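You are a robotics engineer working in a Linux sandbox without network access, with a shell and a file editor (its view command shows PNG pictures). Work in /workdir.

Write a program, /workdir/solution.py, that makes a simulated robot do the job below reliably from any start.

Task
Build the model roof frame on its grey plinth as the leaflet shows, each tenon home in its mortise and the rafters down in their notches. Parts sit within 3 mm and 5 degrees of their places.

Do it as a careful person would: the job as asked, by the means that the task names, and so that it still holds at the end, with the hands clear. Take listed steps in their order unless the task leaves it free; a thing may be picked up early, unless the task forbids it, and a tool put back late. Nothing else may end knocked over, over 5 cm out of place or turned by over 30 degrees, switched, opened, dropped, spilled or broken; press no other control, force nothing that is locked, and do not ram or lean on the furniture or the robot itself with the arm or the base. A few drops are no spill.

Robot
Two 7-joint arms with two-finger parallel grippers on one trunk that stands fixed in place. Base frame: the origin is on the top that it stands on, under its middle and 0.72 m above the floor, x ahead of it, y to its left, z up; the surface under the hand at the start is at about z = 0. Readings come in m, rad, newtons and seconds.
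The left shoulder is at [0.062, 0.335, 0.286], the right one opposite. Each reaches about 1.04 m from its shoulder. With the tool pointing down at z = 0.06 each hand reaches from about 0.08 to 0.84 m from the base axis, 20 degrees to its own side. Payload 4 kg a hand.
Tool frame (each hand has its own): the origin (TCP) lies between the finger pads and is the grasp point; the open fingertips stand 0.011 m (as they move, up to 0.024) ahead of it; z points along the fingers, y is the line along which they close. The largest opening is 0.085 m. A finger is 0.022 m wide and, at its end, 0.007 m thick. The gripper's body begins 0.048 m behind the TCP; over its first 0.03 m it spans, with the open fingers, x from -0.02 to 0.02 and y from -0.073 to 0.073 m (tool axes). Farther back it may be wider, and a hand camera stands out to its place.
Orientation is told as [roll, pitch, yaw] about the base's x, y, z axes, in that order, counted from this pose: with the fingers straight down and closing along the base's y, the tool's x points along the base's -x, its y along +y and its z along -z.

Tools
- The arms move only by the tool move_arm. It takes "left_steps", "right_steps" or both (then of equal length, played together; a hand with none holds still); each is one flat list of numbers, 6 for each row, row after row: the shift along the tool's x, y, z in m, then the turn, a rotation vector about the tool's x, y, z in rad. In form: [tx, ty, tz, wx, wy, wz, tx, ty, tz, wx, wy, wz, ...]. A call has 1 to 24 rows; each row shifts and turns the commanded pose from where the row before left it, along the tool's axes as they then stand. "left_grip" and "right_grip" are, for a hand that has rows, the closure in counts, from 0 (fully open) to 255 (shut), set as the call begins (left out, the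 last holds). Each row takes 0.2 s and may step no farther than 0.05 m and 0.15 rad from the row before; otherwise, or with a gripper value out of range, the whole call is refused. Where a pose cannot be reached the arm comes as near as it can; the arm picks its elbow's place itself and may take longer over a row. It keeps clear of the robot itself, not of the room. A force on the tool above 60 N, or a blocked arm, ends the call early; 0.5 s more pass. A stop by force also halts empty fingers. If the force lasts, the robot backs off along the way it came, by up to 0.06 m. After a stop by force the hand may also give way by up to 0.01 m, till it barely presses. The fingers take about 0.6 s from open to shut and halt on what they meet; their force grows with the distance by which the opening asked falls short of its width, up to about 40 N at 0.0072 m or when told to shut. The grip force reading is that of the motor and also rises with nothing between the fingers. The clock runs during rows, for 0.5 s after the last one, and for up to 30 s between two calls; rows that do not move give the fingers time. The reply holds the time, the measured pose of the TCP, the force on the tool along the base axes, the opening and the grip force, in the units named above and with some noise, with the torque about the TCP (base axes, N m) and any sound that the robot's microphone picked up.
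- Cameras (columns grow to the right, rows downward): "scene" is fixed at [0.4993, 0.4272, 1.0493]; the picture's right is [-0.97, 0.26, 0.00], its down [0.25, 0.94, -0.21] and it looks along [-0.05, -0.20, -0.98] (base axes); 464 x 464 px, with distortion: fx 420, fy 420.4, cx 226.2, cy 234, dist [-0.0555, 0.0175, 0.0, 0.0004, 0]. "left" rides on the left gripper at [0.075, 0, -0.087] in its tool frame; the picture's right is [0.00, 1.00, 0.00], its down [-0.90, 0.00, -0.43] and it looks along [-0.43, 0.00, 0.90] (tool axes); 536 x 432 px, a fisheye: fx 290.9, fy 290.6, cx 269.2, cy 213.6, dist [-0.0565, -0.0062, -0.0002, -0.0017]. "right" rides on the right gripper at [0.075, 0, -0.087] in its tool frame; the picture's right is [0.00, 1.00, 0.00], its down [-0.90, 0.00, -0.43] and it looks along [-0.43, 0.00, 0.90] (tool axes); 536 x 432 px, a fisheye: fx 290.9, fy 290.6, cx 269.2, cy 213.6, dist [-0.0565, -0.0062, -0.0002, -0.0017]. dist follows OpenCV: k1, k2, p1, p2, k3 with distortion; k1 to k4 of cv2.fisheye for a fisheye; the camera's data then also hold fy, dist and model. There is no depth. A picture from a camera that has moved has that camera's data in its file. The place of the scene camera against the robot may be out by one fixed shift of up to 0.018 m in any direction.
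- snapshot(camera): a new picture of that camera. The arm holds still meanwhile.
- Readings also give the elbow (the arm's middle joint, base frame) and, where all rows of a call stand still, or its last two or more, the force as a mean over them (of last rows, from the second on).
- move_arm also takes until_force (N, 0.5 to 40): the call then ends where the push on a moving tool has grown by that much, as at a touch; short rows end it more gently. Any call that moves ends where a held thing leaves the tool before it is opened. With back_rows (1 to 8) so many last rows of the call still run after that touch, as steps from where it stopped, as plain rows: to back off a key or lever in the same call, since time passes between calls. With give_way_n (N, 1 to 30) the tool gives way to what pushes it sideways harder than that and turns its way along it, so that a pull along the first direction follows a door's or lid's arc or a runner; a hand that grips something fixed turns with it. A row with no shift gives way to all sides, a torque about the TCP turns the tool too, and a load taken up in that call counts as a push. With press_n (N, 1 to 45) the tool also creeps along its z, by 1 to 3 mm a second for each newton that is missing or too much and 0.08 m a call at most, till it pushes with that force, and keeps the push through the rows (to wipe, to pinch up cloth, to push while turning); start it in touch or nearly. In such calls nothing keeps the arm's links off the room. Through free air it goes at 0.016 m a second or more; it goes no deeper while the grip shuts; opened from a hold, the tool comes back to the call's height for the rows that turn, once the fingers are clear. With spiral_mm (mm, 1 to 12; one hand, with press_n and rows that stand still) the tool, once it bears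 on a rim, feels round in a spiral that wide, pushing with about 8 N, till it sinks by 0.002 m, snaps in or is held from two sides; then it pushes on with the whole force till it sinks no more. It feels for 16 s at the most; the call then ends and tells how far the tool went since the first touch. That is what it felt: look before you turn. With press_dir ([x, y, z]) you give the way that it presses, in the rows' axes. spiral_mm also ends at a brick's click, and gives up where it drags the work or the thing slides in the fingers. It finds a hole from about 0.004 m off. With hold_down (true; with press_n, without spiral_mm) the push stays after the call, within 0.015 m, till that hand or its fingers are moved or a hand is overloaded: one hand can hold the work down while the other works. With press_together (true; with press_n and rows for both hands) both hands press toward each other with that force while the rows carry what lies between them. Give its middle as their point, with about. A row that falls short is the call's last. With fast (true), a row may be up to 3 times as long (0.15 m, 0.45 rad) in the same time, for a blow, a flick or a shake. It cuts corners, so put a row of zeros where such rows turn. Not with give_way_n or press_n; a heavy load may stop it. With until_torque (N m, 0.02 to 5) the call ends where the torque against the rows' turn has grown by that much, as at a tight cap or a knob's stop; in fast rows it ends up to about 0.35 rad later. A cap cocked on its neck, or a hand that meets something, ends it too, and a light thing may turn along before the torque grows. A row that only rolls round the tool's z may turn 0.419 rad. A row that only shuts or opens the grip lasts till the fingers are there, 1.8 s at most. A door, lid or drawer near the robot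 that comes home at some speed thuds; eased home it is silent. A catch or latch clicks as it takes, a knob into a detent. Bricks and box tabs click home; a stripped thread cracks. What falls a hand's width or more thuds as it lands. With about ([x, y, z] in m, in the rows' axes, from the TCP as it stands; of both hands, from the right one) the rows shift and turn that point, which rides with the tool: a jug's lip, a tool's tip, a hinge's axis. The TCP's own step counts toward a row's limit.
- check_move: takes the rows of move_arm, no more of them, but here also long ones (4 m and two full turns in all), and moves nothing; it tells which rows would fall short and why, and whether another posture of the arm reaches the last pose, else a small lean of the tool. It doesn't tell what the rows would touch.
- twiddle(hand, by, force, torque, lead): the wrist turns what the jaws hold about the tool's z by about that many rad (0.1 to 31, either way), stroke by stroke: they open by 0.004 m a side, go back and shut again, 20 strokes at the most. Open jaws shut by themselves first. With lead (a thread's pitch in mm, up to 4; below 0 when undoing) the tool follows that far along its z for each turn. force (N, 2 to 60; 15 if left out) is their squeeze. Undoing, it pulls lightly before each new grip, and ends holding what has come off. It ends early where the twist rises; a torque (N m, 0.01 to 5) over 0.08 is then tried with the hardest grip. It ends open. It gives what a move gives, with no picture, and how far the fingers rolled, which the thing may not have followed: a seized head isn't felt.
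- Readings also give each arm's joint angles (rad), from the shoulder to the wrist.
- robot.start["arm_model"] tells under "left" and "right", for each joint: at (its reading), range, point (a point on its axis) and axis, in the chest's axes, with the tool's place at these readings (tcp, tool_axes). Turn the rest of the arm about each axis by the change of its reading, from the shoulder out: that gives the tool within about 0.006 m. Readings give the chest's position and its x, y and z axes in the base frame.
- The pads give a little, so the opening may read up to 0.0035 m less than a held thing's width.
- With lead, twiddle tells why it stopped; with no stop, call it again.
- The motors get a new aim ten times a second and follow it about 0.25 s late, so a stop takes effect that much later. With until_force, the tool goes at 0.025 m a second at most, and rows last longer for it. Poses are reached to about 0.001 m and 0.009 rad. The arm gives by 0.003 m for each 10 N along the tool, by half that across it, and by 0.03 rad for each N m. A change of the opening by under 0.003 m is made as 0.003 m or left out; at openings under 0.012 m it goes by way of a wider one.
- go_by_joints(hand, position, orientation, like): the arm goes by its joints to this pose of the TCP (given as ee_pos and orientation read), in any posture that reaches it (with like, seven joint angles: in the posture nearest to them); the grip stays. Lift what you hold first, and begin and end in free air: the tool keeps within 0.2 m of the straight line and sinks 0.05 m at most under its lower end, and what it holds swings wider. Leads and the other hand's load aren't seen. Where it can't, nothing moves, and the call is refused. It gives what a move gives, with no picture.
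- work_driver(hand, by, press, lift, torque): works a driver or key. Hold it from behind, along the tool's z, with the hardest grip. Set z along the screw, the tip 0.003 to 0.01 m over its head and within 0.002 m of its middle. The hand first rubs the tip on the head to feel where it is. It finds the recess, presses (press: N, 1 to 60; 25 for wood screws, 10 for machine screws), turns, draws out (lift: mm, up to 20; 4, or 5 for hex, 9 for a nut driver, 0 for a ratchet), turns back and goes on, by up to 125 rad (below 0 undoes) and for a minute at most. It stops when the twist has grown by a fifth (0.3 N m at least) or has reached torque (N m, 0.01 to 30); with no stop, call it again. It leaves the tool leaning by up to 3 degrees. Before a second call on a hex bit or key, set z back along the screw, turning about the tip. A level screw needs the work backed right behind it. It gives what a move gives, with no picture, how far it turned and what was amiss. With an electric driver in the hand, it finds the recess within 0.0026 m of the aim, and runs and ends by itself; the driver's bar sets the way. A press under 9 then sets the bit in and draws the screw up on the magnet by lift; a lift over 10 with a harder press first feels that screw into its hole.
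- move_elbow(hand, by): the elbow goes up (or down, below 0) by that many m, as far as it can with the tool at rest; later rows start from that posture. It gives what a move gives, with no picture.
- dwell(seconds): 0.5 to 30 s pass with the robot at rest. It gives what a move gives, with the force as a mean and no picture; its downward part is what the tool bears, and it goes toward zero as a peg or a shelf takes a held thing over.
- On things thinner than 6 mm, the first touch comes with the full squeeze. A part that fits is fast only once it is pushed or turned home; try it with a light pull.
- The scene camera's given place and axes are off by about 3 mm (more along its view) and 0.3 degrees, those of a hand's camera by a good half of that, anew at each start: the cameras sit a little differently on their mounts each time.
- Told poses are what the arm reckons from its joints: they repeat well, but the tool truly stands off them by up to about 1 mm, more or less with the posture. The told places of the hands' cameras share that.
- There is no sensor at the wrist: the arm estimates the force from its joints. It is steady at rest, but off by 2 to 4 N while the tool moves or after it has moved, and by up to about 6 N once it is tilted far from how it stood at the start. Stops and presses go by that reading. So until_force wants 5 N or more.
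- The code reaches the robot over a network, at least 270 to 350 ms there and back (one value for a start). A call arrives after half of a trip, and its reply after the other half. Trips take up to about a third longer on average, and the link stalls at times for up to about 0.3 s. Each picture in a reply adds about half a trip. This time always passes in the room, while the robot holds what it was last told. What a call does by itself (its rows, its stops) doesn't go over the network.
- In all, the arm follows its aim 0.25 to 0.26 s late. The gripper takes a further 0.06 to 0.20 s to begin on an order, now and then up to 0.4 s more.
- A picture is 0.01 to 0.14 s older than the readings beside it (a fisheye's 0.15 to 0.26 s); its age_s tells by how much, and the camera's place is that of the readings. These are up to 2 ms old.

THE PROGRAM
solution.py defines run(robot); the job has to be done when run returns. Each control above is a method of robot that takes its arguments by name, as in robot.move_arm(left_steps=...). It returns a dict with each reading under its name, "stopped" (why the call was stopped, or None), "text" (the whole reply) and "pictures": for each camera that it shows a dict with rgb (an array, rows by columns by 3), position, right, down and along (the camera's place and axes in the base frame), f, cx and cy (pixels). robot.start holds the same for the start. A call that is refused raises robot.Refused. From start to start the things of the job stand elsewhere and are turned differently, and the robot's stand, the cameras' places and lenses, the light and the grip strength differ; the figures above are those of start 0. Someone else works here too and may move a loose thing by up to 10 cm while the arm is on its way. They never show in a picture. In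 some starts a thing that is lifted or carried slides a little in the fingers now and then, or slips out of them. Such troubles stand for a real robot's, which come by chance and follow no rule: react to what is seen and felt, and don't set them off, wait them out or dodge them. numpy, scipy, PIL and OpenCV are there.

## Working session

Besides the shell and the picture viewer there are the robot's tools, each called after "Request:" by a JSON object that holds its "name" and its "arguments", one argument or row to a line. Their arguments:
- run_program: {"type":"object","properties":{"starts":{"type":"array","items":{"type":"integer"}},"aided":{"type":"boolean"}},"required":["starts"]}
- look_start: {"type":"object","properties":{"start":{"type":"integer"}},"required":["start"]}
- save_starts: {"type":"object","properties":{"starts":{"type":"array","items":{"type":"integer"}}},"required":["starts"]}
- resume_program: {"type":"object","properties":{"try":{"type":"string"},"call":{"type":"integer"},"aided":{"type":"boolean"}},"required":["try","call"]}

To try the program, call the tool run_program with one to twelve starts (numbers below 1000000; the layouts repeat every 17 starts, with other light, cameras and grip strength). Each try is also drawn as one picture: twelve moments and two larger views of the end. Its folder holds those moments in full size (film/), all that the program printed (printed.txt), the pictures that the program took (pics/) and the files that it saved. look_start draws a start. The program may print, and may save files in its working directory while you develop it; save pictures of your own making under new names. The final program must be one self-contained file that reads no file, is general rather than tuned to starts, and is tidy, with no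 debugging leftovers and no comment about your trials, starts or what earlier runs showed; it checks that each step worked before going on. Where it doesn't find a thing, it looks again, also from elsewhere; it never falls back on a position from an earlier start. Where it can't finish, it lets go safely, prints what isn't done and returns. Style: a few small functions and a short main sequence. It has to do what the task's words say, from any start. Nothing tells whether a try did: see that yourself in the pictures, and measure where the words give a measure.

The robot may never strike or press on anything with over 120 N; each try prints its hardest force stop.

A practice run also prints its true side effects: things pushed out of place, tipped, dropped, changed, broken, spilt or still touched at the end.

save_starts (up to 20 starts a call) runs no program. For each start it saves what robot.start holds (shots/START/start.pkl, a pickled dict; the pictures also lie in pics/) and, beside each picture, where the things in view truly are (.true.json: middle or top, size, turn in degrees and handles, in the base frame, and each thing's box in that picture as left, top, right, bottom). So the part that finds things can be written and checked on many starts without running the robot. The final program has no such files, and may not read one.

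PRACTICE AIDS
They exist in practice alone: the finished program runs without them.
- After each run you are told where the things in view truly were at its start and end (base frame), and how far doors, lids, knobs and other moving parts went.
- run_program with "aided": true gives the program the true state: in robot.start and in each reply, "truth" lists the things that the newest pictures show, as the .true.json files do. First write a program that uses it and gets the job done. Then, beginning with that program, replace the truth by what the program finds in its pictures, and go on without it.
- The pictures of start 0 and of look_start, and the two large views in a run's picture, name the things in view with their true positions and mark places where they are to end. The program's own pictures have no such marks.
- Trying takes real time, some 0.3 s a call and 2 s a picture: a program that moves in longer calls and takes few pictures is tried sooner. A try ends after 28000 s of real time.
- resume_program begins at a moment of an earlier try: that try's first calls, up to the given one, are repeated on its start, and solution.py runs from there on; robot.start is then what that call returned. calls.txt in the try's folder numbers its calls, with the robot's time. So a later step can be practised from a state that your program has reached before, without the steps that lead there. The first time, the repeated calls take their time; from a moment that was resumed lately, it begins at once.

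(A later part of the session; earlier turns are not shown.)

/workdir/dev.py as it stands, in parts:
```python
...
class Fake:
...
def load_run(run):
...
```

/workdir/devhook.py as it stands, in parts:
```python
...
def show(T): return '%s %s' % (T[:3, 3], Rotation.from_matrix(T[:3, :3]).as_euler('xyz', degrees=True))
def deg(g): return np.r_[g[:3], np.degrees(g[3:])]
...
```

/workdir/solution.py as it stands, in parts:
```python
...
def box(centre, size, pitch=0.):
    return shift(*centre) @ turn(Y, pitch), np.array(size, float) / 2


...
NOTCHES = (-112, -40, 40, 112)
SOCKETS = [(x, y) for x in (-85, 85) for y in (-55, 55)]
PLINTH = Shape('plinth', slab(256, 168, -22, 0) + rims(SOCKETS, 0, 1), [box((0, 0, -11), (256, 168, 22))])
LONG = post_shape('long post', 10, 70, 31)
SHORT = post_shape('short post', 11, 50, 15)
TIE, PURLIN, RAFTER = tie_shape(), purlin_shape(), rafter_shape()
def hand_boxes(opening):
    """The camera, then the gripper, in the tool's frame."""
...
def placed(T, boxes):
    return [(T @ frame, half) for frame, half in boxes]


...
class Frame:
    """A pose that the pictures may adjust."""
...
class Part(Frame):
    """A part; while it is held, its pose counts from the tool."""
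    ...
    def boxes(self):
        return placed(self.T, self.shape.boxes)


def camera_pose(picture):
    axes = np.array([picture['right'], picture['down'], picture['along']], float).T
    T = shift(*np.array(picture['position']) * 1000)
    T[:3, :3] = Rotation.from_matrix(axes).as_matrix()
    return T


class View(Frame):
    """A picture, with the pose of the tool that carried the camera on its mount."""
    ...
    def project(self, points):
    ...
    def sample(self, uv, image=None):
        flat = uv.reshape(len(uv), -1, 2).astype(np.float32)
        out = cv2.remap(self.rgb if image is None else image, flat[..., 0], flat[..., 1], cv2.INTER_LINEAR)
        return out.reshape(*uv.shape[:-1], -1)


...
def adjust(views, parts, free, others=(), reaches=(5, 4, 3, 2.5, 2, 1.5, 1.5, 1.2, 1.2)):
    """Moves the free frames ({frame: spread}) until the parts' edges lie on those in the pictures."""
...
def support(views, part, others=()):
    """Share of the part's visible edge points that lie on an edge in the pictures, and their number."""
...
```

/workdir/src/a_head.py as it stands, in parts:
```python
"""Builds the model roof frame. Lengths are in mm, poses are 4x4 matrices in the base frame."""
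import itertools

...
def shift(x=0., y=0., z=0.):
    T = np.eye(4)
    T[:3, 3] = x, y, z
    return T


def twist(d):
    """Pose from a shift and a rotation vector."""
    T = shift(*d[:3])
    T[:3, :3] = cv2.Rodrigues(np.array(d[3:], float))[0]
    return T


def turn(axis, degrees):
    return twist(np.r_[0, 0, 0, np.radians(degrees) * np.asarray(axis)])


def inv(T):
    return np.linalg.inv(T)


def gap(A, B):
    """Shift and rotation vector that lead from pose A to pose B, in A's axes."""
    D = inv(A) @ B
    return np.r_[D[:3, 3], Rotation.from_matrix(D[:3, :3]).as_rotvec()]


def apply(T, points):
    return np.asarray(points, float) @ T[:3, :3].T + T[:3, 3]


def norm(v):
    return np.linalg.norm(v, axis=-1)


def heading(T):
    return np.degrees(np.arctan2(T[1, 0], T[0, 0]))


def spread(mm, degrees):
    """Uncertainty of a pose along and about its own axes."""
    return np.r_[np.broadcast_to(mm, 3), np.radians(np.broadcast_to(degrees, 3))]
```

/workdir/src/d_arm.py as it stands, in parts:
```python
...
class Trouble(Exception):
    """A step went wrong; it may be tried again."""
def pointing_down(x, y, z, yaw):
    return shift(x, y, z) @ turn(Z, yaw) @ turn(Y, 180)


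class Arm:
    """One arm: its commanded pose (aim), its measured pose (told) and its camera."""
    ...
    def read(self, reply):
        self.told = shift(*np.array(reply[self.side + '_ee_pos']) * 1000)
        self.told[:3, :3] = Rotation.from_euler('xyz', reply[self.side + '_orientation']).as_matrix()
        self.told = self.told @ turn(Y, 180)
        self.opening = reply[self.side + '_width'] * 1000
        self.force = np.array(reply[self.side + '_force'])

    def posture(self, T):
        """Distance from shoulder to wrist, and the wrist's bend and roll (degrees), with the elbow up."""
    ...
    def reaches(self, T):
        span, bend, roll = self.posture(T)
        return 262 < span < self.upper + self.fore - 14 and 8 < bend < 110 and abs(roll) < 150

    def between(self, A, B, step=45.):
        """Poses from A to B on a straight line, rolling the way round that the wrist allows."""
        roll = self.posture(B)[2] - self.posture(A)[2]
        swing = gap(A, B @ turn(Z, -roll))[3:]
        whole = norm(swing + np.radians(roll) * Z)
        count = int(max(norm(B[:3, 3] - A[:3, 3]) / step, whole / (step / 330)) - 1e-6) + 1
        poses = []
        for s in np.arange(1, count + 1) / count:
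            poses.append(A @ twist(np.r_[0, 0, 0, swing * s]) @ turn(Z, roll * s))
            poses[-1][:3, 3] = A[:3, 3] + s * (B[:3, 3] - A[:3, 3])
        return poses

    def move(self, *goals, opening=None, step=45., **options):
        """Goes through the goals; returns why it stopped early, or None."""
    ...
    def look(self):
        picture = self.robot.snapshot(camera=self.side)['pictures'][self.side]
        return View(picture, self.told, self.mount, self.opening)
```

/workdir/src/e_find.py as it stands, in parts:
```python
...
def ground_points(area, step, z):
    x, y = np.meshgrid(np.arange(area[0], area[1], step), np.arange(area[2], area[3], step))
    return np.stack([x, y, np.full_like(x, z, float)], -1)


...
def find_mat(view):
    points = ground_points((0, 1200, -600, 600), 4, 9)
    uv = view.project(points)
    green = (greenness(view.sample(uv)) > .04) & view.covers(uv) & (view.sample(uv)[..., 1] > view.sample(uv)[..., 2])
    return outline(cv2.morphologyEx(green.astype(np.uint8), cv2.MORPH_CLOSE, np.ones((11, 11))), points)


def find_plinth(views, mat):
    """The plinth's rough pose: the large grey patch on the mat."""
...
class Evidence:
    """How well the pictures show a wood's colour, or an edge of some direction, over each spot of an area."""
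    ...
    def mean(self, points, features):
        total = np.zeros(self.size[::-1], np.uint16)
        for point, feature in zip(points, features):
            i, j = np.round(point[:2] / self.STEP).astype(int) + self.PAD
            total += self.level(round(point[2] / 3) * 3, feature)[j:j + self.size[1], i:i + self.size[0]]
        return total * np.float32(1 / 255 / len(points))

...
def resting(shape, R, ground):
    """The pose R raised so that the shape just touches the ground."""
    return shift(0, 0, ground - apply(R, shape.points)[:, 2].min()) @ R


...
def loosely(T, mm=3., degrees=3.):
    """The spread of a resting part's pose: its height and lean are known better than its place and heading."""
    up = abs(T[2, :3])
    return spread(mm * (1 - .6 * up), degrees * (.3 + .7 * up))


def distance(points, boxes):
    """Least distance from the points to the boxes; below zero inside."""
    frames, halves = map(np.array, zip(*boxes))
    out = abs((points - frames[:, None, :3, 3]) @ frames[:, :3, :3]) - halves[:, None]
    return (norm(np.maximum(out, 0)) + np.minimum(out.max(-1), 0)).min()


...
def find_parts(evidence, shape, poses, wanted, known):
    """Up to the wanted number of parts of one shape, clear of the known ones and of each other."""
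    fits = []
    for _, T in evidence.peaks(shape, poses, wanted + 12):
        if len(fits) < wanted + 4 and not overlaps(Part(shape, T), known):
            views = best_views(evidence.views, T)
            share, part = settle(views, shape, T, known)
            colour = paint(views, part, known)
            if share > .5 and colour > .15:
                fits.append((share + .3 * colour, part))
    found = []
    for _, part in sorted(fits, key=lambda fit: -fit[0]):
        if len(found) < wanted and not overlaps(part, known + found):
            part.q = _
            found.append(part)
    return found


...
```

View /workdir/v/a.png

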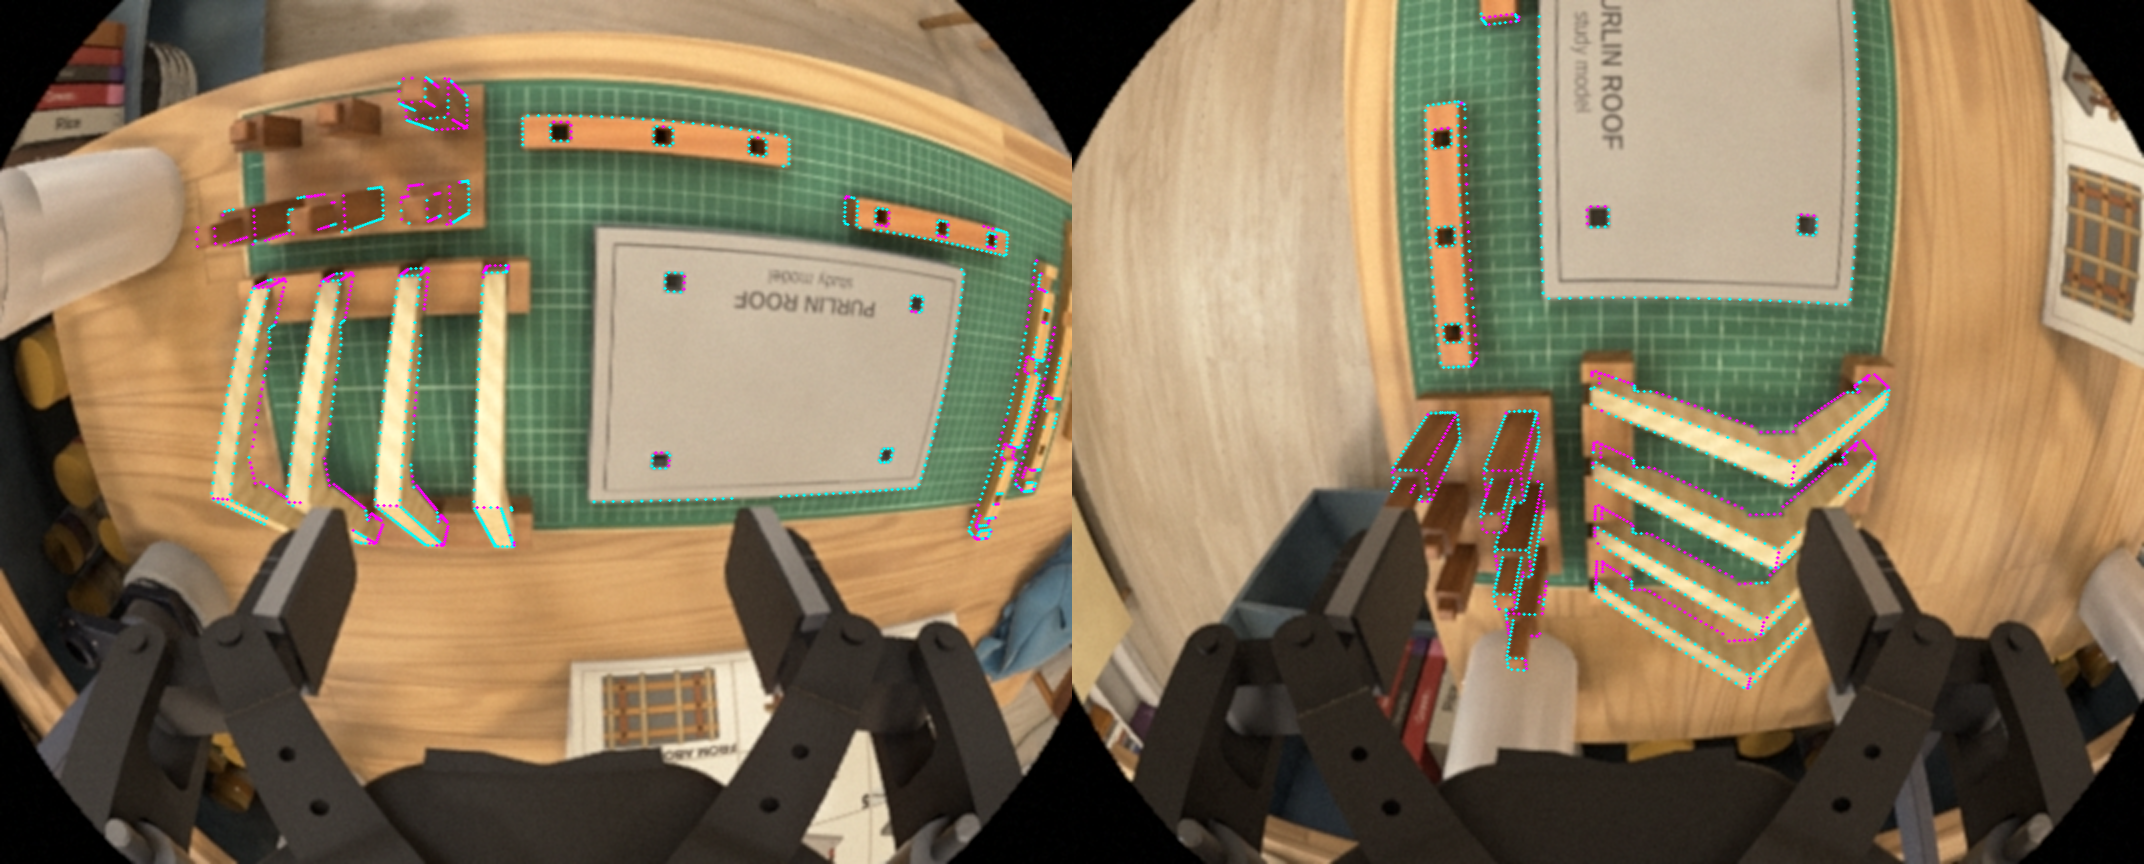

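```bash
cd /workdir && cat > src/f_plan.py <<'E'
# ---------------------------------------------------------------- the leaflet

class Step:
    """A part's place on the plinth, its joints (mouth, step that carries it) and how deep they go."""

    def __init__(self, shape, pose, depth, joints):
        self.shape, self.pose, self.depth = shape, pose, depth
        self.mouths, self.carriers = np.array([j[0] for j in joints], float), [j[1] for j in joints]


def leaflet():
    posts = {(x, y): Step(LONG, shift(x, y, 45.5), 10, [((x, y, 0), None)]) for x, y in SOCKETS[::-1]}
    ties = {x: Step(TIE, shift(x, 0, 78) @ turn(Z, 90), 31, [((x, y, 101), posts[x, y]) for y in (-55, 55)])
            for x in (85, -85)}
    plates = {y: Step(PURLIN, shift(0, y, 94), 15, [((x, y, 101), posts[x, y]) for x in (-85, 85)]) for y in (-55, 55)}
    kings = {x: Step(SHORT, shift(x, 0, 113), 11, [((x, 0, 86), ties[x])]) for x in (85, -85)}
    ridge = Step(PURLIN, shift(0, 0, 144), 15, [((x, 0, 151), kings[x]) for x in (-85, 85)])
    rafters = [Step(RAFTER, shift(x, 0, 118) @ turn(Z, 90), 8,
                    [((x, -55, 102), plates[-55]), ((x, 55, 102), plates[55]), ((x, 0, 152), ridge)])
               for x in NOTCHES[::-1]]
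    return [*posts.values(), *ties.values(), *plates.values(), *kings.values(), ridge, *rafters]


def equals(shape, T):
    """The poses in which the shape fills the same space."""
    return [T @ turn(Z, yaw) for yaw in range(0, 360, 90 if shape in (LONG, SHORT) else 180)]


def nearest_equal(shape, T, like):
    return min(equals(shape, T), key=lambda pose: norm(gap(pose, like)[3:]))


def misfit(part, T):
    """How far a part is from a pose, in mm and in degrees."""
    error = gap(nearest_equal(part.shape, T, part.T), part.T)
    return norm(error[:3]), np.degrees(norm(error[3:]))


def aligned(T, points, wanted, exact):
    """The pose T moved so that its points come near the wanted ones, and the exact ones onto them."""
    R = np.eye(4)
    R[:3, :3] = Rotation.align_vectors(*(np.vstack([p - p.mean(0), 5 * np.eye(3)]) for p in (wanted, points)))[0].as_matrix()
    return shift(*(wanted - apply(R, points))[exact].mean(0)) @ R @ T


# ---------------------------------------------------------------- grasps and free space

TIP = 24.


def grasp(point, yaw, tilt, depth=0.):
    """The tool's pose with its fingertips so far past a point."""
    return shift(*point) @ turn(Z, yaw) @ turn(Y, 180 + tilt) @ shift(0, 0, depth - TIP)


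def grasps(part):
    """Cost, the tool's pose on the part before and after the fingers shut, and the width between them."""
    if part.shape is RAFTER:
        for yaw, tilt in itertools.product((0, 180), range(-30, 31, 10)):
            yield abs(tilt) / 5, *[grasp((0, 0, 39), yaw, tilt)] * 2, 12
    elif part.shape in (LONG, SHORT):
        below_shoulder = 0, 0, part.shape.boxes[1][0][2, 3] + part.shape.boxes[1][1][2] - 12
        for yaw, tilt, depth in itertools.product(range(0, 360, 90), range(-60, 61, 10), (6, 0)):
            yield abs(tilt) / 5 + 6 - depth, *[grasp(below_shoulder, yaw, tilt, depth)] * 2, 18
    else:
        face = max(range(0, 360, 90), key=lambda roll: (part.T @ turn(X, roll))[2, 2])
        wide, tall = (8, 9) if face % 180 else (9, 8)
        upright = turn(X, face)
        for lean, catch in itertools.product(range(-33, 34, 3), (13, 10, 7.5, 5.5, 3.5)):
            sin, cos, leaning = abs(np.sin(np.radians(lean))), np.cos(np.radians(lean)), turn(X, face + lean)
            for along, yaw, tilt in itertools.product(np.linspace(-.75, .75, 7), (0, 180), (0, -15, 15, -30, 30)):
                height = tall * cos - wide * sin - catch + 11 * abs(np.sin(np.radians(tilt)))
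                hold = grasp((along * part.shape.high[0], 0, height), yaw, tilt)
                cost = abs(lean) + abs(tilt) / 4 + 10 * abs(along) + 90 / catch - 7
                yield cost, leaning @ hold, upright @ hold, 2 * (wide * cos + tall * sin)


def is_firm(shape, hold):
    """Whether a grasp is good enough to fit the part with."""
    x, y, z = apply(hold, (0, 0, TIP))
    return shape not in (TIE, PURLIN) or abs(x) < 35 and z < .5 and abs(hold[1, 1]) > .998 and hold[2, 2] < -.94


def wire(boxes, step=9.):
    """Points along the edges of the boxes."""
    points = []
    for (frame, half), axis in itertools.product(boxes, range(3)):
        ticks = [np.linspace(-h, h, 2 + int(2 * h / step) * (i == axis)) for i, h in enumerate(half)]
        points.append(apply(frame, np.stack(np.meshgrid(*ticks), -1).reshape(-1, 3)))
    return np.vstack(points)


class Body:
    """Boxes and their edges, for measuring gaps."""

    def __init__(self, boxes, ground=()):
        self.boxes, self.points = boxes + list(ground), wire(boxes)

    def gap_to(self, other, T):
        """Least distance to another body at the pose T."""
        seen = apply(inv(T), self.points)
        near = ((seen > other.points.min(0) - 30) & (seen < other.points.max(0) + 30)).all(1)
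        return min(distance(apply(T, other.points), self.boxes), distance(seen[near], other.boxes) if near.any() else 30)


def cheapest(options, surcharge):
    """Total cost and the option (cost, ...) for which it is least; (inf, None) if none will do."""
    best = np.inf, None
    for option in sorted(options, key=lambda option: option[0]):
        if option[0] >= best[0]:
            break
        total = option[0] + surcharge(*option[1:])
        if total < best[0]:
            best = total, option
    return best


E
cat > src/g_job.py <<'E'
# ---------------------------------------------------------------- the work

COUNTS = {RAFTER: 4, LONG: 4, PURLIN: 3, TIE: 2, SHORT: 2}
SURVEY = [(-235, 25, 200, -90), (10, 20, 190, -90), (200, 0, 170, -90),
          (180, -10, 170, -260), (-20, 10, 190, -260), (-190, 60, 220, -180)]


class Job:
    """What is known of the table, and the moves that build the frame."""

    def __init__(self, robot):
        self.robot, self.arm = robot, Arm(robot, 'left')
        self.mat = self.plinth = self.held = None
        self.loose, self.built, self.holders, self.surveys = [], {}, [], 0

    @property
    def parts(self):
        return [part for part in (self.plinth, *self.built.values(), *self.loose, self.held) if part]

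    def place_of(self, step):
        return self.plinth.T @ step.pose

    # ------------------------------------------------------------ moving

    def room(self, without=None):
        """Everything the hand could touch, with table and mat counted 3 mm low."""
        ground = [box((500, 0, -53), (2000, 2000, 100)), box((*self.arm.shoulder[:2], 150), (130, 130, 420))]
        ground += placed(self.mat, [box((0, 0, -8), (*self.mat_size, 10))])
        solid = [b for part in self.parts if part is not without and not part.held for b in part.boxes()]
        return Body(solid + self.holders, ground)

    def hand(self):
        return Body(hand_boxes(self.arm.opening) + (self.held.boxes() if self.held else []))

    def go(self, *poses, **options):
        """Moves the tool; any stop but a touch that was asked for is trouble."""
        stop = self.arm.move(*poses, **options)
        if stop and 'as was asked' not in stop:
            raise Trouble(stop)
        return stop

    def travel(self, goal, opening=None):
        """Goes up, across at the least height that clears everything, and down."""
        arm, room, hand = self.arm, self.room(), self.hand()
        for height in np.arange(min(arm.aim[2, 3], goal[2, 3]), 420, 15):
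            A, B = (arm.within_reach(shift(0, 0, max(0, height - T[2, 3])) @ T) for T in (arm.aim, goal))
            if all(room.gap_to(hand, arm.within_reach(T)) > 14 for T in [A, B] + arm.between(A, B, 15)):
                return self.go(A, *map(arm.within_reach, arm.between(A, B)), goal, opening=opening)
        raise Trouble('no free way')

    # ------------------------------------------------------------ looking

    def locate_mat(self):
        picture = self.robot.snapshot(camera='scene')['pictures']['scene']
        found = find_mat(View(picture, np.eye(4), Frame(camera_pose(picture))))
        if found is None or found[1] < 300:
            raise Trouble('the mat is not in view')
        self.mat, self.mat_size = found[0], np.array(found[1:])

    def locate_plinth(self, views):
        """Fits the plinth, and with it the camera's mount and its white."""
        found, mount = find_plinth(views, self.mat), self.arm.mount
        if found is None:
            raise Trouble('the plinth is not in view')
        plinth = Part(PLINTH, found[0])
        adjust(views, [plinth], {plinth: spread((8, 8, 4), (.3, .3, 3)), mount: spread(3, .5)},
               reaches=(10, 8, 6, 5, 4, 3, 2, 2))
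        adjust(views, [plinth], {plinth: spread(5, (.1, .1, 2)), mount: spread(2, .3),
                                 **{view: spread(.5, .1) for view in views}})
        if support(views, plinth)[0] < .5:
            raise Trouble('the plinth is not clear in the pictures')
        patch = apply(plinth.T, ground_points((-60, 60, -40, 20), 10, 0)).reshape(-1, 3)
        mount.white = np.median(np.vstack([view.sample(view.project(patch))[:, 0] for view in views]), 0)
        self.plinth = plinth

    def tour(self):
        """Pictures of the whole table, from other places each time."""
        if self.mat is None:
            self.locate_mat()
        top = max([122] + [apply(part.T, part.shape.points)[:, 2].max() for part in self.built.values()])
        aside = min(self.surveys, 1) * 35 * np.array([np.cos(2.4 * self.surveys), np.sin(2.4 * self.surveys)])
        self.surveys += 1
        self.go(shift(0, 0, max(0, top + 60 - self.arm.aim[2, 3])) @ self.arm.aim, opening=85)
        views = []
        for x, y, z, yaw in SURVEY:
            self.go(self.arm.within_reach(self.mat @ pointing_down(*(aside + (x, y)), max(z, top + 50), yaw)))
            views.append(self.arm.look())
        return views

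    def survey(self, needed=None):
        """Finds the parts that are not built in yet; the needed kind is also sought lying down."""
        views = self.tour()
        if self.plinth is None:
            self.locate_plinth(views)
        self.loose = []
        self.measure(views)
        evidence = Evidence(views, (100, 1050, -20, 440))
        for shape, poses in [(shape, standing_poses) for shape in COUNTS] + [(needed, fallen_poses)] * bool(needed):
            missing = COUNTS[shape] - sum(part.shape is shape for part in self.parts)
            if missing:
                self.loose += find_parts(evidence, shape, poses(shape, self.plinth.T), missing, self.parts)
        if not self.holders:
            self.holders = [b for part in self.loose for b in holder_boxes(part)]
        print('survey', [(p.shape.name[0], *p.T[:3, 3].round().astype(int).tolist(), round(np.degrees(np.arccos(p.T[2, 2])))) for p in self.loose])  # dbg

    def measure(self, views, parts=(), mm=1.5, degrees=1.5):
        """Fits the views to what is built, and the given parts to the views."""
        free = {view: spread(.6, .06) for view in views}
        free.update({part: in_fingers(part.T, mm, degrees) if part.held else loosely(part.T, mm, degrees) for part in parts})
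        adjust(views, list({self.plinth: 0, **dict.fromkeys([*self.built.values(), *parts])}), free, self.parts)

    def feel(self, view):
        """Updates the held part's pose in the fingers from a picture."""
        part, before = self.held, self.held.T
        fits = []
        for slid, tipped in [(0, 0)] + list(itertools.product((0, 4, 9), (0, -5, 5, -12, 12))):
            part.T = shift(0, 0, slid + 12) @ turn(Y, tipped) @ shift(0, 0, -12) @ before
            adjust([view], [part], {part: in_fingers(part.T, *((3, 4) if fits else (.4, .5)))}, self.parts)
            share = support([view], part, self.parts)[0]
            fits.append((share + .08 * (not fits), part.T))
            if len(fits) == 2 and max(fit[0] for fit in fits) > .7:
                break
        share, part.T = max(fits, key=lambda fit: fit[0])
        print('    feel', len(fits), np.array([f[0] for f in fits[:2]]), deg(gap(inv(before), inv(fits[1][1]))), deg(gap(inv(before), inv(part.T))))  # dbg
        if share < .35 or self.arm.opening < 5:
            raise Trouble('the %s is not in the fingers as it should be' % part.shape.name)

    # ------------------------------------------------------------ planning

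    def awkwardness(self, room, hand, poses):
        """Cost of tool poses by their reach and their room; inf if one will not do."""
        if not all(T[2, 2] < -.4 and self.arm.reaches(T) for T in poses):
            return np.inf
        space = min(room.gap_to(hand, T) for T in poses)
        return np.inf if space < 1.5 else 2 * max(0, 5 - space) + max(0, abs(self.arm.posture(poses[0])[2]) - 110) / 10

    def rests(self, part):
        """Cost and pose for setting a beam down on the mat; leaning, it falls onto its next face."""
        room, body, spots = self.room(part), Body(part.shape.boxes), []
        for x, y, yaw in itertools.product(range(-200, 300, 20), range(-126, 127, 14), (0, 90)):
            T = self.mat @ shift(x, y, 0) @ turn(Z, yaw)
            reach = abs(apply(turn(Z, yaw), part.shape.high)[:2]) + (abs(x), abs(y))
            if (reach < self.mat_size / 2 - (10, 4)).all() and self.arm.reaches(T @ shift(0, 0, 30) @ turn(Z, -170) @ turn(Y, 180)):
                space = room.gap_to(body, T @ shift(0, 0, 26) @ shift(0, 0, -14))
                if space > 3:
                    spots.append((min(distance(apply(T @ shift(0, 0, 8), body.points), room.boxes[:-3]), 35), T))
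        spots = sorted([spot for spot in spots if spot[0] > 15], key=lambda spot: -spot[0])[:12]
        return [(60 + abs(roll) - space / 3, T @ resting(part.shape, turn(Z, yaw) @ turn(X, roll), 0))
                for space, T in spots for yaw in (0, 180) for roll in (0, -40, 40, -90, 90, -130, 130)]

    def destination(self, step, hold, width, room, rests):
        """Cost and choice of where a part held so goes next: to its place, or to a rest to be gripped anew."""
        hand = body_of_hand(round(width) + 3)
        places = [(0 if is_firm(step.shape, hold) else 200, T) for T in equals(step.shape, self.place_of(step))]
        return cheapest(places + rests, lambda T: self.awkwardness(room, hand, [T @ hold, shift(0, 0, 45) @ T @ hold]))

    def plan(self, step, part):
        """Cost and choice of the best grasp on a part."""
        room, rests = self.room(part), self.rests(part) if part.shape in (TIE, PURLIN) else []
        onward = {}

        def surcharge(reach, hold, width, slack):
            T = part.T @ reach
            cost = self.awkwardness(room, body_of_hand(round(width + slack)), [T, T @ shift(0, 0, -20), T @ shift(0, 0, -50)])
            if cost < np.inf and hold.tobytes() not in onward:
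                onward[hold.tobytes()] = self.destination(step, hold, width, room, rests)[0]
            return cost + onward.get(hold.tobytes(), np.inf)

        options = [(cost + extra, reach, hold, width, slack) for cost, reach, hold, width in grasps(part)
                   for extra, slack in ((0, 12), (3, 4))]
        return cheapest(options, surcharge)

    # ------------------------------------------------------------ handling

    def choose(self, step):
        """The loose part that is easiest to take for this step, and its grasp."""
        for attempt in range(4):
            parts = [part for part in self.loose if part.shape is step.shape]
            for part in sorted(parts, key=lambda part: abs(norm(part.T[:2, 3] - self.arm.shoulder[:2]) - 400) - 999 * (part.T[2, 2] > .9)):
                cost, choice = self.plan(step, part)
                if choice:
                    return part, choice
            self.survey(step.shape)
        raise Trouble('no %s that can be taken' % step.shape.name)

    def approach(self, step):
        """Hovers over a part until the picture shows it where the grasp was planned."""
        for attempt in range(5):
            part, (cost, reach, hold, width, slack) = self.choose(step)
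            print('  pick', show(part.T), 'cost %.1f' % cost, show(reach @ turn(Y, 180)), width, slack)  # dbg
            self.travel(part.T @ reach @ shift(0, 0, -50), opening=width + 30)
            view, before = self.arm.look(), part.T
            self.measure([view])
            correction = view.told @ inv(view.T)
            adjust([view], [part], {part: loosely(part.T, 1.5, 1.2)}, self.parts)
            share = support([view], part, self.parts)
            print('  hover', share, deg(gap(before, part.T)), deg(gap(view.told, view.T)))  # dbg
            if share[0] > .45:
                return part, correction @ part.T @ reach, hold, width + slack
            self.survey(step.shape)
        raise Trouble('the %s is not where it was seen' % step.shape.name)

    def pick(self, step):
        part, pose, hold, opening = self.approach(step)
        self.go(self.arm.aim, opening=opening)
        self.go(pose @ shift(0, 0, -12))
        if self.go(pose, until_force=18) and norm(gap(self.arm.told, pose)[:3]) > 4:
            raise Trouble('the fingers met something')
        self.go(pose, opening=0)
        self.loose.remove(part)
        self.held = Part(part.shape, twist(gap(self.arm.told, pose) * (1, 0, 1, 0, 1, 0)) @ inv(hold), held=True)
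        print('  gripped', self.arm.opening, deg(gap(self.arm.told, pose)), self.arm.force)  # dbg
        self.go(self.arm.within_reach(shift(0, 0, 25) @ pose), step=12)
        if not 9 < self.arm.opening < opening:
            raise Trouble('the grasp missed')

    def release(self, pose, by):
        """Lets go of the part, which is then at the given pose, and draws the fingers back."""
        self.go(self.arm.aim, opening=self.arm.opening + by)
        part, self.held = Part(self.held.shape, pose), None
        self.go(self.arm.aim @ shift(0, 0, -25), step=10)
        self.go(self.arm.within_reach(shift(0, 0, 30) @ self.arm.aim), opening=60)
        return part

    def set_down(self, T):
        """Lowers the held beam onto the mat at the pose T, lets go and sees how it lies."""
        self.travel(shift(0, 0, 20) @ T @ inv(self.held.T))
        self.feel(self.arm.look())
        self.go(shift(0, 0, -1.5) @ T @ inv(self.held.T), until_force=8)
        self.release(T, 3)
        self.survey()

    def mouths(self, step):
        """Where the step's joints are now, from pictures taken beside them."""
        views, hover = [], shift(0, 0, step.depth + 12) @ self.place_of(step)
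        hover = nearest_equal(step.shape, hover, self.arm.told @ self.held.T) @ inv(self.held.T)
        carriers = [self.built[carrier] for carrier in step.carriers if carrier]
        for side in (-1, 1) * bool(carriers):
            self.travel(self.arm.within_reach(hover @ shift(-45, 35 * side, -10)))
            views.append(self.arm.look())
        if views:
            self.measure(views, carriers, .7, .5)
        mouths = apply(self.plinth.T, step.mouths)
        for i, carrier in enumerate(step.carriers):
            if carrier:
                T = self.built[carrier].T
                mouths[i] = apply(T @ inv(nearest_equal(carrier.shape, self.place_of(carrier), T)), mouths[i])
        print('  mouths', (apply(inv(self.plinth.T), mouths) - step.mouths).ravel())  # dbg
        return mouths

    def fit(self, step, place):
        """Feels the held part into its joints, one after the other, and pushes it home."""
        self.travel(shift(0, 0, step.depth + 12) @ place @ inv(self.held.T))
        self.feel(self.arm.look())
        mouths = self.mouths(step)
        ends = apply(self.plinth.T, step.mouths) - step.depth * Z
        self.travel(aligned(place, ends, mouths + 5 * Z, slice(None)) @ inv(self.held.T))
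        misses = 0
        for attempt in range(45):
            view = self.arm.look()
            self.feel(view)
            self.measure([view])
            pose = view.T @ self.held.T
            offsets = apply(pose @ inv(place), ends) - mouths
            inside = offsets[:, 2] < -1.5
            print('   ', STATE['n'], 'joints', (offsets @ self.plinth.T[:3, :3]).ravel(), 'F', self.arm.force, 'err', deg(gap(self.arm.aim, self.arm.told))[:3], 'view', deg(gap(view.told, view.T)))  # dbg
            if (offsets[:, 2] < 1 - step.depth).all():
                return pose

            def tool(heights, exact, aside=0):
                wanted = mouths + np.outer(heights, Z) + np.outer(~inside, aside * np.ones(3))
                return view.told @ inv(view.T) @ aligned(place, ends, wanted, exact) @ inv(self.held.T)

            if inside.all():
                self.go(tool(0 * inside + offsets[:, 2].max() - .5, inside), step=10)
                self.go(tool(0 * inside - step.depth - 1.5, inside), until_force=10)
                continue
            sought = ~inside if len(inside) != 2 else np.arange(2) == np.argmin(inside)
            aside = .25 * np.sqrt(misses % 20) * np.array([np.cos(2.4 * misses), np.sin(2.4 * misses), 0])
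            over = np.where(inside, -4., 2.)
            lifted = shift(0, 0, 2 * (not inside.any())) @ self.arm.aim
            self.go(lifted, *[tool(over, sought, aside)] * 2, tool(np.where(sought, -3, over), sought, aside), step=10)
            misses += 1
        raise Trouble('the %s does not go in' % step.shape.name)

    def check(self, step, part):
        """Whether the picture shows the part seated in its place."""
        view = self.arm.look()
        self.built[step] = part
        self.measure([view], [part])
        mm, degrees = misfit(part, self.place_of(step))
        share = support([view], part, self.parts)[0]
        print('  check', share, deg(gap(nearest_equal(part.shape, self.place_of(step), part.T), part.T)))  # dbg
        if share < .4 or mm > 2.2 or degrees > 4.8:
            del self.built[step]
            raise Trouble('the %s is not seated' % step.shape.name)

    def build(self, step):
        """One go at a step: the part is fitted, or else laid so that it can be gripped better."""
        self.pick(step)
        self.feel(self.arm.look())
        rests = self.rests(self.held) if step.shape in (TIE, PURLIN) else []
        cost, choice = self.destination(step, inv(self.held.T), self.arm.opening, self.room(), rests)
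        if choice is None:
            raise Trouble('the %s cannot be brought anywhere as it is held' % step.shape.name)
        print('  destination', cost, show(choice[1]), 'hold', show(inv(self.held.T) @ turn(Y, 180)))  # dbg
        if any(choice is rest for rest in rests):
            self.set_down(choice[1])
        else:
            self.check(step, self.release(self.fit(step, choice[1]), 8))

    def recover(self):
        """Gets the hand empty and clear after trouble."""
        self.held = None
        self.arm.move(self.arm.aim, opening=self.arm.opening + 10)
        self.arm.move(self.arm.within_reach(shift(0, 0, 60) @ self.arm.aim))
        self.loose = []


E
cat > src/h_main.py <<'E'
def park(arm):
    """Takes the idle arm up and out of the way."""
    arm.move(shift(0, 0, 380 - arm.aim[2, 3]) @ arm.aim, pointing_down(330, -230, 400, -20))


def run(robot):
    park(Arm(robot, 'right'))
    job = Job(robot)
    STATE['job'] = job  # dbg
    job.survey()
    for step in leaflet():
        print('STEP', step.shape.name, step.pose[:3, 3], STATE['n'], STATE['last']['clock'])  # dbg
        for attempt in range(6):
            try:
                job.build(step)
            except Trouble as trouble:
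                print('Trouble:', trouble)
                job.recover()
            if step in job.built:
                break
        else:
            print('Not done: the', step.shape.name, 'and what follows it')
            return
    print('The frame is built.')
E
python - <<'E'
import re
s=open('/workdir/src/d_arm.py').read()
s=s.replace("return 262 < span < self.upper + self.fore - 14 and","return 261 < span < self.upper + self.fore - 6 and")
s=s.replace('''    def between(''','''    def within_reach(self, T):
        """The pose shifted toward or away from the shoulder as far as the arm's reach needs."""
        *level, up = T[:3, 3] - self.length * T[:3, 2] - self.shoulder
        span = np.clip(norm([*level, up]), 262, self.upper + self.fore - 7)
        return shift(*np.array(level) * (np.sqrt(span ** 2 - up ** 2) / norm(level) - 1), 0) @ T

    def between(''')
open('/workdir/src/d_arm.py','w').write(s)
s=open('/workdir/src/e_find.py').read()
s=s.replace('''def distance(''','''def in_fingers(T, mm, degrees):
    """The spread of a held part's pose: it can slide and turn on the pads, but hardly leave their plane."""
    across = abs(T[1, :3])
    return spread(mm + (.3 - mm) * across, .4 + (degrees - .4) * across)


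def distance(''')
s=s.replace("            part.q = _\n","")
open('/workdir/src/e_find.py','w').write(s)
s=open('/workdir/src/f_plan.py').read()
s=s.replace('''def cheapest(''','''@functools.cache
def body_of_hand(opening):
    return Body(hand_boxes(opening))


def holder_boxes(part):
    """The piece of rack or stand under an upright post or rafter pair."""
    size = {LONG: (64, 64, 12), SHORT: (64, 64, 12), RAFTER: (196, 56, 20)}.get(part.shape)
    foot = shift(*part.T[:2, 3], 9) @ turn(Z, heading(part.T))
    return placed(foot, [box((0, 0, size[2] / 2), size)]) if size and part.T[2, 2] > .9 else []


def cheapest(''')
open('/workdir/src/f_plan.py','w').write(s)
s=open('/workdir/src/a_head.py').read()
s=s.replace("import itertools","import functools\nimport itertools")
open('/workdir/src/a_head.py','w').write(s)
E
cat > mk.sh <<'E'
#!/bin/bash
# mk.sh dev [tail.py] | mk.sh final
cd /workdir
if [ "$1" = final ]; then cat src/*.py | grep -v '# dbg$' > solution.py
else cat src/*.py $2 devhook.py > solution.py; fi
python -m py_compile solution.py && wc -l solution.py
E
chmod +x mk.sh
cat > t8.py <<'E'
from t3 import *
STATE={}
for run in sys.argv[1:]:
    d,arm,V=load_run(run); job=Job(Fake(d['start'])); 
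    for v in V[1:]: v.mount=job.arm.mount
    m=find_mat(V[0]); job.mat,job.mat_size=m[0],np.array(m[1:])
    job.tour=lambda:V[1:7]
    t=time.time(); job.survey(); print(run,time.time()-t)
    for step in leaflet():
        t=time.time()
        try: 
            job.survey=lambda n=None:None
            part,(cost,reach,hold,width,slack)=job.choose(step)
        except Trouble as e: print(e); continue
        t1=time.time()-t
        c,ch=job.destination(step,hold,width,job.room(part),job.rests(part) if step.shape in (TIE,PURLIN) else [])
        print(step.shape.name[:5],'%.1fs'%t1,part.T[:2,3].round(),'cost %.0f'%cost,show(reach@turn(Y,180)),slack,np.array(job.arm.posture(part.T@reach)).round(),'->%.0f'%c,ch[1][:3,3].round(),np.array(job.arm.posture(ch[1]@hold)).round())
        job.loose.remove(part); job.built[step]=Part(step.shape,job.place_of(step))
E
python t8.py 006_start4 007_start16
```

```text
Traceback (most recent call last):
  File "/workdir/t8.py", line 8, in <module>
    t=time.time(); job.survey(); print(run,time.time()-t)
                   ~~~~~~~~~~^^
  File "/workdir/src/g_job.py", line 97, in survey
    evidence = Evidence(views, (100, 1050, -20, 440))
  File "/workdir/src/e_find.py", line 66, in __init__
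    self.rgb, self.gradients, self.weights = zip(*map(self.straight_down, views))
                                             ~~~^^^^^^^^^^^^^^^^^^^^^^^^^^^^^^^^^
  File "/workdir/src/e_find.py", line 77, in straight_down
    wood = cv2.dilate((greenness(rgb / view.mount.white * 170) < 0).astype(np.float32), np.ones((5, 5)))
                                 ~~~~^~~~~~~~~~~~~~~~~~
ValueError: operands could not be broadcast together with shapes (800,800,3) (72,) 
```

```bash
cd /workdir && sed -i 's/view.sample(view.project(patch))\[:, 0\]/view.sample(view.project(patch))/' src/g_job.py && python t8.py 006_start4 007_start16
```

```text
survey [('r', 304, 156, 68, 0), ('r', 258, 158, 68, 0), ('r', 165, 163, 68, 1), ('r', 212, 160, 68, 0), ('l', 290, 334, 67, 1), ('l', 239, 288, 68, 0), ('l', 191, 291, 67, 1), ('l', 287, 286, 67, 1), ('n', 704, 240, 18, 0), ('n', 741, 188, 18, 1), ('n', 888, 150, 9, 0), ('t', 588, 327, 18, 0), ('t', 421, 371, 10, 90), ('s', 241, 337, 49, 1), ('s', 194, 339, 49, 1)]
006_start4 9.69279932975769
long  0.2s [287. 286.] cost 3 [-0.  -0.  30.5] [ 0. -0. 90.] 4 [266.  25.  81.] ->0 [575. 226.  78.] [544.  54.  81.]
long  0.0s [290. 334.] cost 0 [-0.  -0.  30.5] [ 0. -0. 90.] 12 [263.  25.  88.] ->0 [569. 116.  78.] [571.  57.  70.]
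long  0.0s [239. 288.] cost 2 [ 3.13 -0.   30.23] [  0. -10. 180.] 12 [271.  34.  -7.] ->0 [405. 234.  78.] [435.  51. -10.]
long  0.0s [191. 291.] cost 4 [ 6.16 -0.   29.41] [  0. -20. 180.] 12 [275.  41.  -5.] ->0 [399. 124.  77.] [514.  67. -18.]
tie b 0.9s [588. 327.] cost -0 [ 0. -0. 19.] [  0.  -0. 180.] 12 [533.  44.  -5.] ->0 [572. 171. 110.] [ 560.   58. -105.]
tie b 460.2s [421. 371.] cost 5 [-0.  25.5 -0. ] [-90.   0.   0.] 12 [369.  24.   7.] ->93 [451. 327.  21.] [ 477.   66. -112.]
notch 1.3s [704. 240.] cost 3 [-0.  0. 19.] [ 0. -0.  0.] 4 [653.  63.  81.] ->0 [484. 120. 126.] [506.  53. -24.]
notch 1.2s [741. 188.] cost -0 [-0.  0. 19.] [ 0. -0.  0.] 12 [695.  72.  80.] ->0 [490. 230. 126.] [475.  50. -11.]
short 0.0s [241. 337.] cost 4 [ 6.16 -0.   27.91] [  0. -20. 180.] 12 [302.  39.   3.] ->0 [572. 171. 145.] [672.  97. -12.]
short 0.0s [194. 339.] cost 4 [ 6.16 -0.   27.91] [  0. -20. 180.] 12 [265.  36.   2.] ->0 [402. 179. 145.] [515.  75. -14.]
notch 6.7s [888. 150.] cost 33 [-32.     8.15  21.23] [-21.  -0.   0.] 12 [729.  64.  99.] ->0 [487. 175. 176.] [536.  63. -17.]
rafte 0.4s [304. 156.] cost 2 [-4.17  0.   62.64] [  0. -10.   0.] 12 [372.  46.  41.] ->4 [599. 169. 150.] [627.  78.  68.]
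rafte 0.1s [258. 158.] cost 0 [-0.  0. 63.] [ 0. -0.  0.] 12 [308.  35.  51.] ->1 [527. 173. 150.] [549.  66.  74.]
rafte 0.1s [212. 160.] cost 0 [-0.  0. 63.] [ 0. -0.  0.] 12 [280.  34.  44.] ->1 [447. 177. 150.] [482.  60.  71.]
rafte 0.1s [165. 163.] cost 2 [-4.17  0.   62.64] [  0. -10.   0.] 12 [295.  42.  26.] ->4 [375. 180. 150.] [444.  62.  54.]
survey [('r', 387, 147, 67, 0), ('r', 247, 155, 66, 2), ('r', 341, 150, 66, 0), ('r', 296, 153, 67, 0), ('l', 371, 277, 66, 1), ('l', 323, 280, 67, 1), ('l', 275, 283, 66, 1), ('l', 374, 325, 66, 1), ('n', 776, 178, 18, 1), ('n', 824, 175, 18, 3), ('n', 921, 140, 17, 5), ('t', 668, 296, 18, 0), ('t', 507, 326, 18, 1), ('s', 326, 328, 49, 0), ('s', 278, 331, 48, 1)]
007_start16 8.924704790115356
long  0.2s [371. 277.] cost 3 [-0.  -0.  30.5] [ 0. -0. 90.] 4 [341.  31.  83.] ->0 [658. 215.  77.] [622.  64.  82.]
long  0.0s [374. 325.] cost 0 [-0.  -0.  30.5] [ 0. -0. 90.] 12 [336.  31.  86.] ->0 [652. 105.  77.] [647.  68.  72.]
long  0.1s [323. 280.] cost 0 [ 0.  -0.  30.5] [  0.  -0. 180.] 12 [298.  28.  -9.] ->0 [488. 224.  77.] [460.  44. -11.]
long  0.0s [275. 283.] cost 2 [-0.   -3.13 30.23] [  0. -10.  90.] 12 [268.  30.  50.] ->0 [482. 115.  77.] [516.  55.  53.]
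tie b 0.8s [507. 326.] cost -0 [ 0. -0. 19.] [  0.  -0. 180.] 12 [457.  36. -31.] ->0 [655. 160. 110.] [ 637.   69. -103.]
tie b 1.2s [668. 296.] cost 6 [24.96  0.   21.03] [ 0. 15.  0.] 12 [504.  24.  -0.] ->0 [485. 170. 109.] [457.  46. 100.]
notch 1.2s [776. 178.] cost 3 [-0.    0.97 18.49] [-3. -0.  0.] 12 [712.  74.  80.] ->0 [567. 110. 126.] [578.  61. -21.]
notch 1.4s [824. 175.] cost 10 [32.   2.2 20.9] [-6. -0.  0.] 12 [727.  76.  83.] ->0 [573. 220. 125.] [521.  55. -10.]
short 0.0s [326. 328.] cost 0 [-0. -0. 29.] [ 0. -0. 90.] 12 [282.  21.  96.] ->0 [655. 160. 145.] [649.  75.  77.]
short 0.0s [278. 331.] cost 2 [ 3.13 -0.   28.73] [  0. -10. 180.] 12 [295.  32.   4.] ->0 [485. 170. 144.] [544.  70. -15.]
notch 3.3s [921. 140.] cost 63 [57.79 13.25 20.41] [  33.91   12.54 -171.7 ] 4 [729.  55. -99.] ->48 [570. 308.  17.] [491.  23.   1.]
rafte 0.3s [387. 147.] cost 2 [-4.17  0.   62.64] [  0. -10.   0.] 12 [432.  50.  48.] ->4 [682. 158. 150.] [699.  91.  72.]
rafte 0.1s [341. 150.] cost 0 [-0.  0. 63.] [ 0. -0.  0.] 12 [371.  39.  61.] ->1 [610. 162. 150.] [621.  74.  76.]
rafte 0.1s [296. 153.] cost 0 [-0.  0. 63.] [ 0. -0.  0.] 12 [333.  36.  55.] ->1 [530. 167. 149.] [551.  66.  74.]
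rafte 0.1s [247. 155.] cost 0 [-0.  0. 63.] [ 0. -0.  0.] 12 [311.  37.  56.] ->1 [458. 171. 149.] [489.  60.  71.]
```

```bash
cd /workdir && python - <<'E'
s=open('/workdir/src/f_plan.py').read()
s=s.replace('''    """Total cost and the option (cost, ...) for which it is least; (inf, None) if none will do."""
    best = np.inf, None
    for option in sorted(options, key=lambda option: option[0]):
        if option[0] >= best[0]:
            break
''','''    """Total cost and the option (cost, ...) for which it is about the least; (inf, None) if none will do."""
    best, patience = (np.inf, None), 12
    for option in sorted(options, key=lambda option: option[0]):
        if option[0] >= best[0] or patience == 0:
            break
''').replace('''        if total < best[0]:
            best = total, option
''','''        patience -= total < np.inf
        if total < best[0]:
            best = total, option
''')
open('/workdir/src/f_plan.py','w').write(s)
s=open('/workdir/src/g_job.py').read()
a=s.index('    def rests(');b=s.index('    def destination(')
s=s[:a]+'''    def rests(self, part):
        """Cost and pose for setting a beam down on the mat. Set down leaning, it falls onto its next face."""
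        if part.shape not in (TIE, PURLIN):
            return []
        room, body, spots = self.room(part), Body(part.shape.boxes[:1]), []
        for x, y, yaw in itertools.product(range(-200, 300, 20), range(-126, 127, 14), (0, 90)):
            T = self.mat @ shift(x, y, 0) @ turn(Z, yaw)
            corner = abs(apply(turn(Z, yaw), part.shape.high)[:2]) + (abs(x), abs(y))
            if (corner < self.mat_size / 2 - 8).all() and 250 < norm(T[:2, 3] - self.arm.shoulder[:2]) < 700:
                spots.append((min(35, distance(apply(T @ shift(0, 0, 12), body.points), room.solids)), T))
        spots = sorted([spot for spot in spots if spot[0] > 15], key=lambda spot: -spot[0])[:12]
        lying = 90 * round(np.arccos(-part.T[2, 2] if part.held else min(part.T[2, 2], 1)) / (np.pi / 2))
        rolls = [(12, lying - 50), (100, lying)] if lying else [(50, 0)]
        return [(cost - space / 3, T @ resting(part.shape, turn(Z, yaw) @ turn(X, side * roll), 0))
                for space, T in spots for yaw in (0, 180) for side in (-1, 1) for cost, roll in rolls]

'''+s[b:]
s=s.replace("self.rests(part) if part.shape in (TIE, PURLIN) else []","self.rests(part)").replace("self.rests(self.held) if step.shape in (TIE, PURLIN) else []","self.rests(self.held)")
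s=s.replace('''            adjust([view], [part], {part: loosely(part.T, 1.5, 1.2)}, self.parts)''','''            adjust([view], [part], {part: loosely(part.T, 2, 1.5)}, self.parts)''')
s=s.replace('''            if share[0] > .45:
                return part, correction @ part.T @ reach, hold, width + slack
            self.survey(step.shape)
''','''            if share[0] < .45:
                self.survey(step.shape)
            elif max(misfit(part, before)) < 3:
                return part, correction @ part.T @ reach, hold, width + slack
''')
open('/workdir/src/g_job.py','w').write(s)
s=open('/workdir/src/f_plan.py').read()
s=s.replace("self.boxes, self.points = boxes + list(ground), wire(boxes)","self.solids, self.boxes, self.points = boxes, boxes + list(ground), wire(boxes)")
open('/workdir/src/f_plan.py','w').write(s)
E
python t8.py 006_start4 006_start1 007_start12 007_start13 | grep -v '^long\|^short\|^raft\|survey'
```

```text
006_start4 8.680511236190796
tie b 0.6s [588. 327.] cost -0 [ 0. -0. 19.] [  0.  -0. 180.] 12 [533.  44.  -5.] ->0 [572. 171. 110.] [ 560.   58. -105.]
tie b 3.0s [421. 371.] cost -0 [-0. 20. -0.] [-90.   0.   0.] 12 [368.  23.   7.] ->88 [450. 313.  18.] [397.  28.  -1.]
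notch 0.7s [704. 240.] cost 3 [-0.  0. 19.] [ 0. -0.  0.] 4 [653.  63.  81.] ->0 [484. 120. 126.] [506.  53. -24.]
notch 0.6s [741. 188.] cost -0 [-0.  0. 19.] [ 0. -0.  0.] 12 [695.  72.  80.] ->0 [490. 230. 126.] [475.  50. -11.]
notch 4.4s [888. 150.] cost 33 [-32.     8.15  21.23] [-21.  -0.   0.] 12 [729.  64.  99.] ->0 [487. 175. 176.] [536.  63. -17.]
006_start1 8.424164295196533
tie b 0.7s [472. 342.] cost 3 [-0.   -0.97 18.49] [ 3. -0. -0.] 12 [420.  30.   8.] ->0 [647. 202. 110.] [623.  66.  78.]
tie b 11.8s [932. 204.] cost 43 [  6.21  22.2  -11.31] [-116.2    -6.75  -13.43] 4 [728.  55.  99.] ->88 [519. 350.  18.] [380.  10.   8.]
notch 0.6s [768. 226.] cost -0 [-0.  0. 19.] [ 0. -0.  0.] 12 [721.  82.  82.] ->0 [562. 149. 126.] [563.  60. -20.]
notch 0.7s [816. 225.] cost 8 [-0.   2.2 20.9] [-6. -0.  0.] 12 [728.  78.  82.] ->0 [563. 259. 126.] [539.  57.  -8.]
notch 1.8s [864. 224.] cost 20 [-0.    5.67 21.15] [-15.   0.   0.] 12 [725.  67.  82.] ->0 [562. 204. 176.] [566.  66. -14.]
007_start12 8.967761993408203
tie b 3.1s [373. 379.] cost -0 [  0. -20.   0.] [-90.   0. 180.] 12 [321.  17.  -1.] ->88 [428. 312.  18.] [374.  25.  -4.]
tie b 2.8s [587. 373.] cost -0 [-0. 20. -0.] [-90.   0.   0.] 12 [532.  44.   5.] ->88 [428. 312.  18.] [374.  25.  -4.]
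notch 0.6s [684. 205.] cost -0 [-0.  0. 19.] [ 0. -0.  0.] 12 [629.  57.  78.] ->0 [479. 125. 126.] [499.  53. -27.]
notch 0.6s [780. 206.] cost 2 [32.  0. 19.] [ 0. -0.  0.] 12 [720.  80.  82.] ->0 [479. 235. 126.] [434.  47. -15.]
notch 1.7s [903. 194.] cost 24 [12.    5.14 24.2 ] [ 13.79 -29.28 173.16] 12 [727.  61. -97.] ->38 [488. 326.  17.] [263.  28.   0.]
007_start13 8.517534971237183
tie b 0.7s [408. 331.] cost -0 [-0.  0. 19.] [ 0. -0.  0.] 12 [354.  22.   1.] ->0 [581. 189. 108.] [563.  58.  76.]
tie b 2.1s [606. 297.] cost 5 [-37.5   0.   19. ] [ 0. -0.  0.] 12 [591.  53.  -6.] ->38 [453. 332.  17.] [436.  32.   2.]
notch 0.6s [746. 162.] cost -0 [-0.  0. 19.] [ 0. -0.  0.] 12 [698.  71.  78.] ->0 [494. 136. 124.] [508.  53. -23.]
notch 0.6s [798. 207.] cost 5 [-0.    1.13 21.49] [-3. -0.  0.] 12 [725.  79.  82.] ->0 [498. 246. 124.] [479.  51. -10.]
no short post that can be taken
notch 32.4s [868. 251.] cost 39 [-32.    26.2   -7.02] [105.   0. 180.] 4 [ 728.   69. -102.] ->6 [493. 345.  21.] [494.  68.  67.]
```

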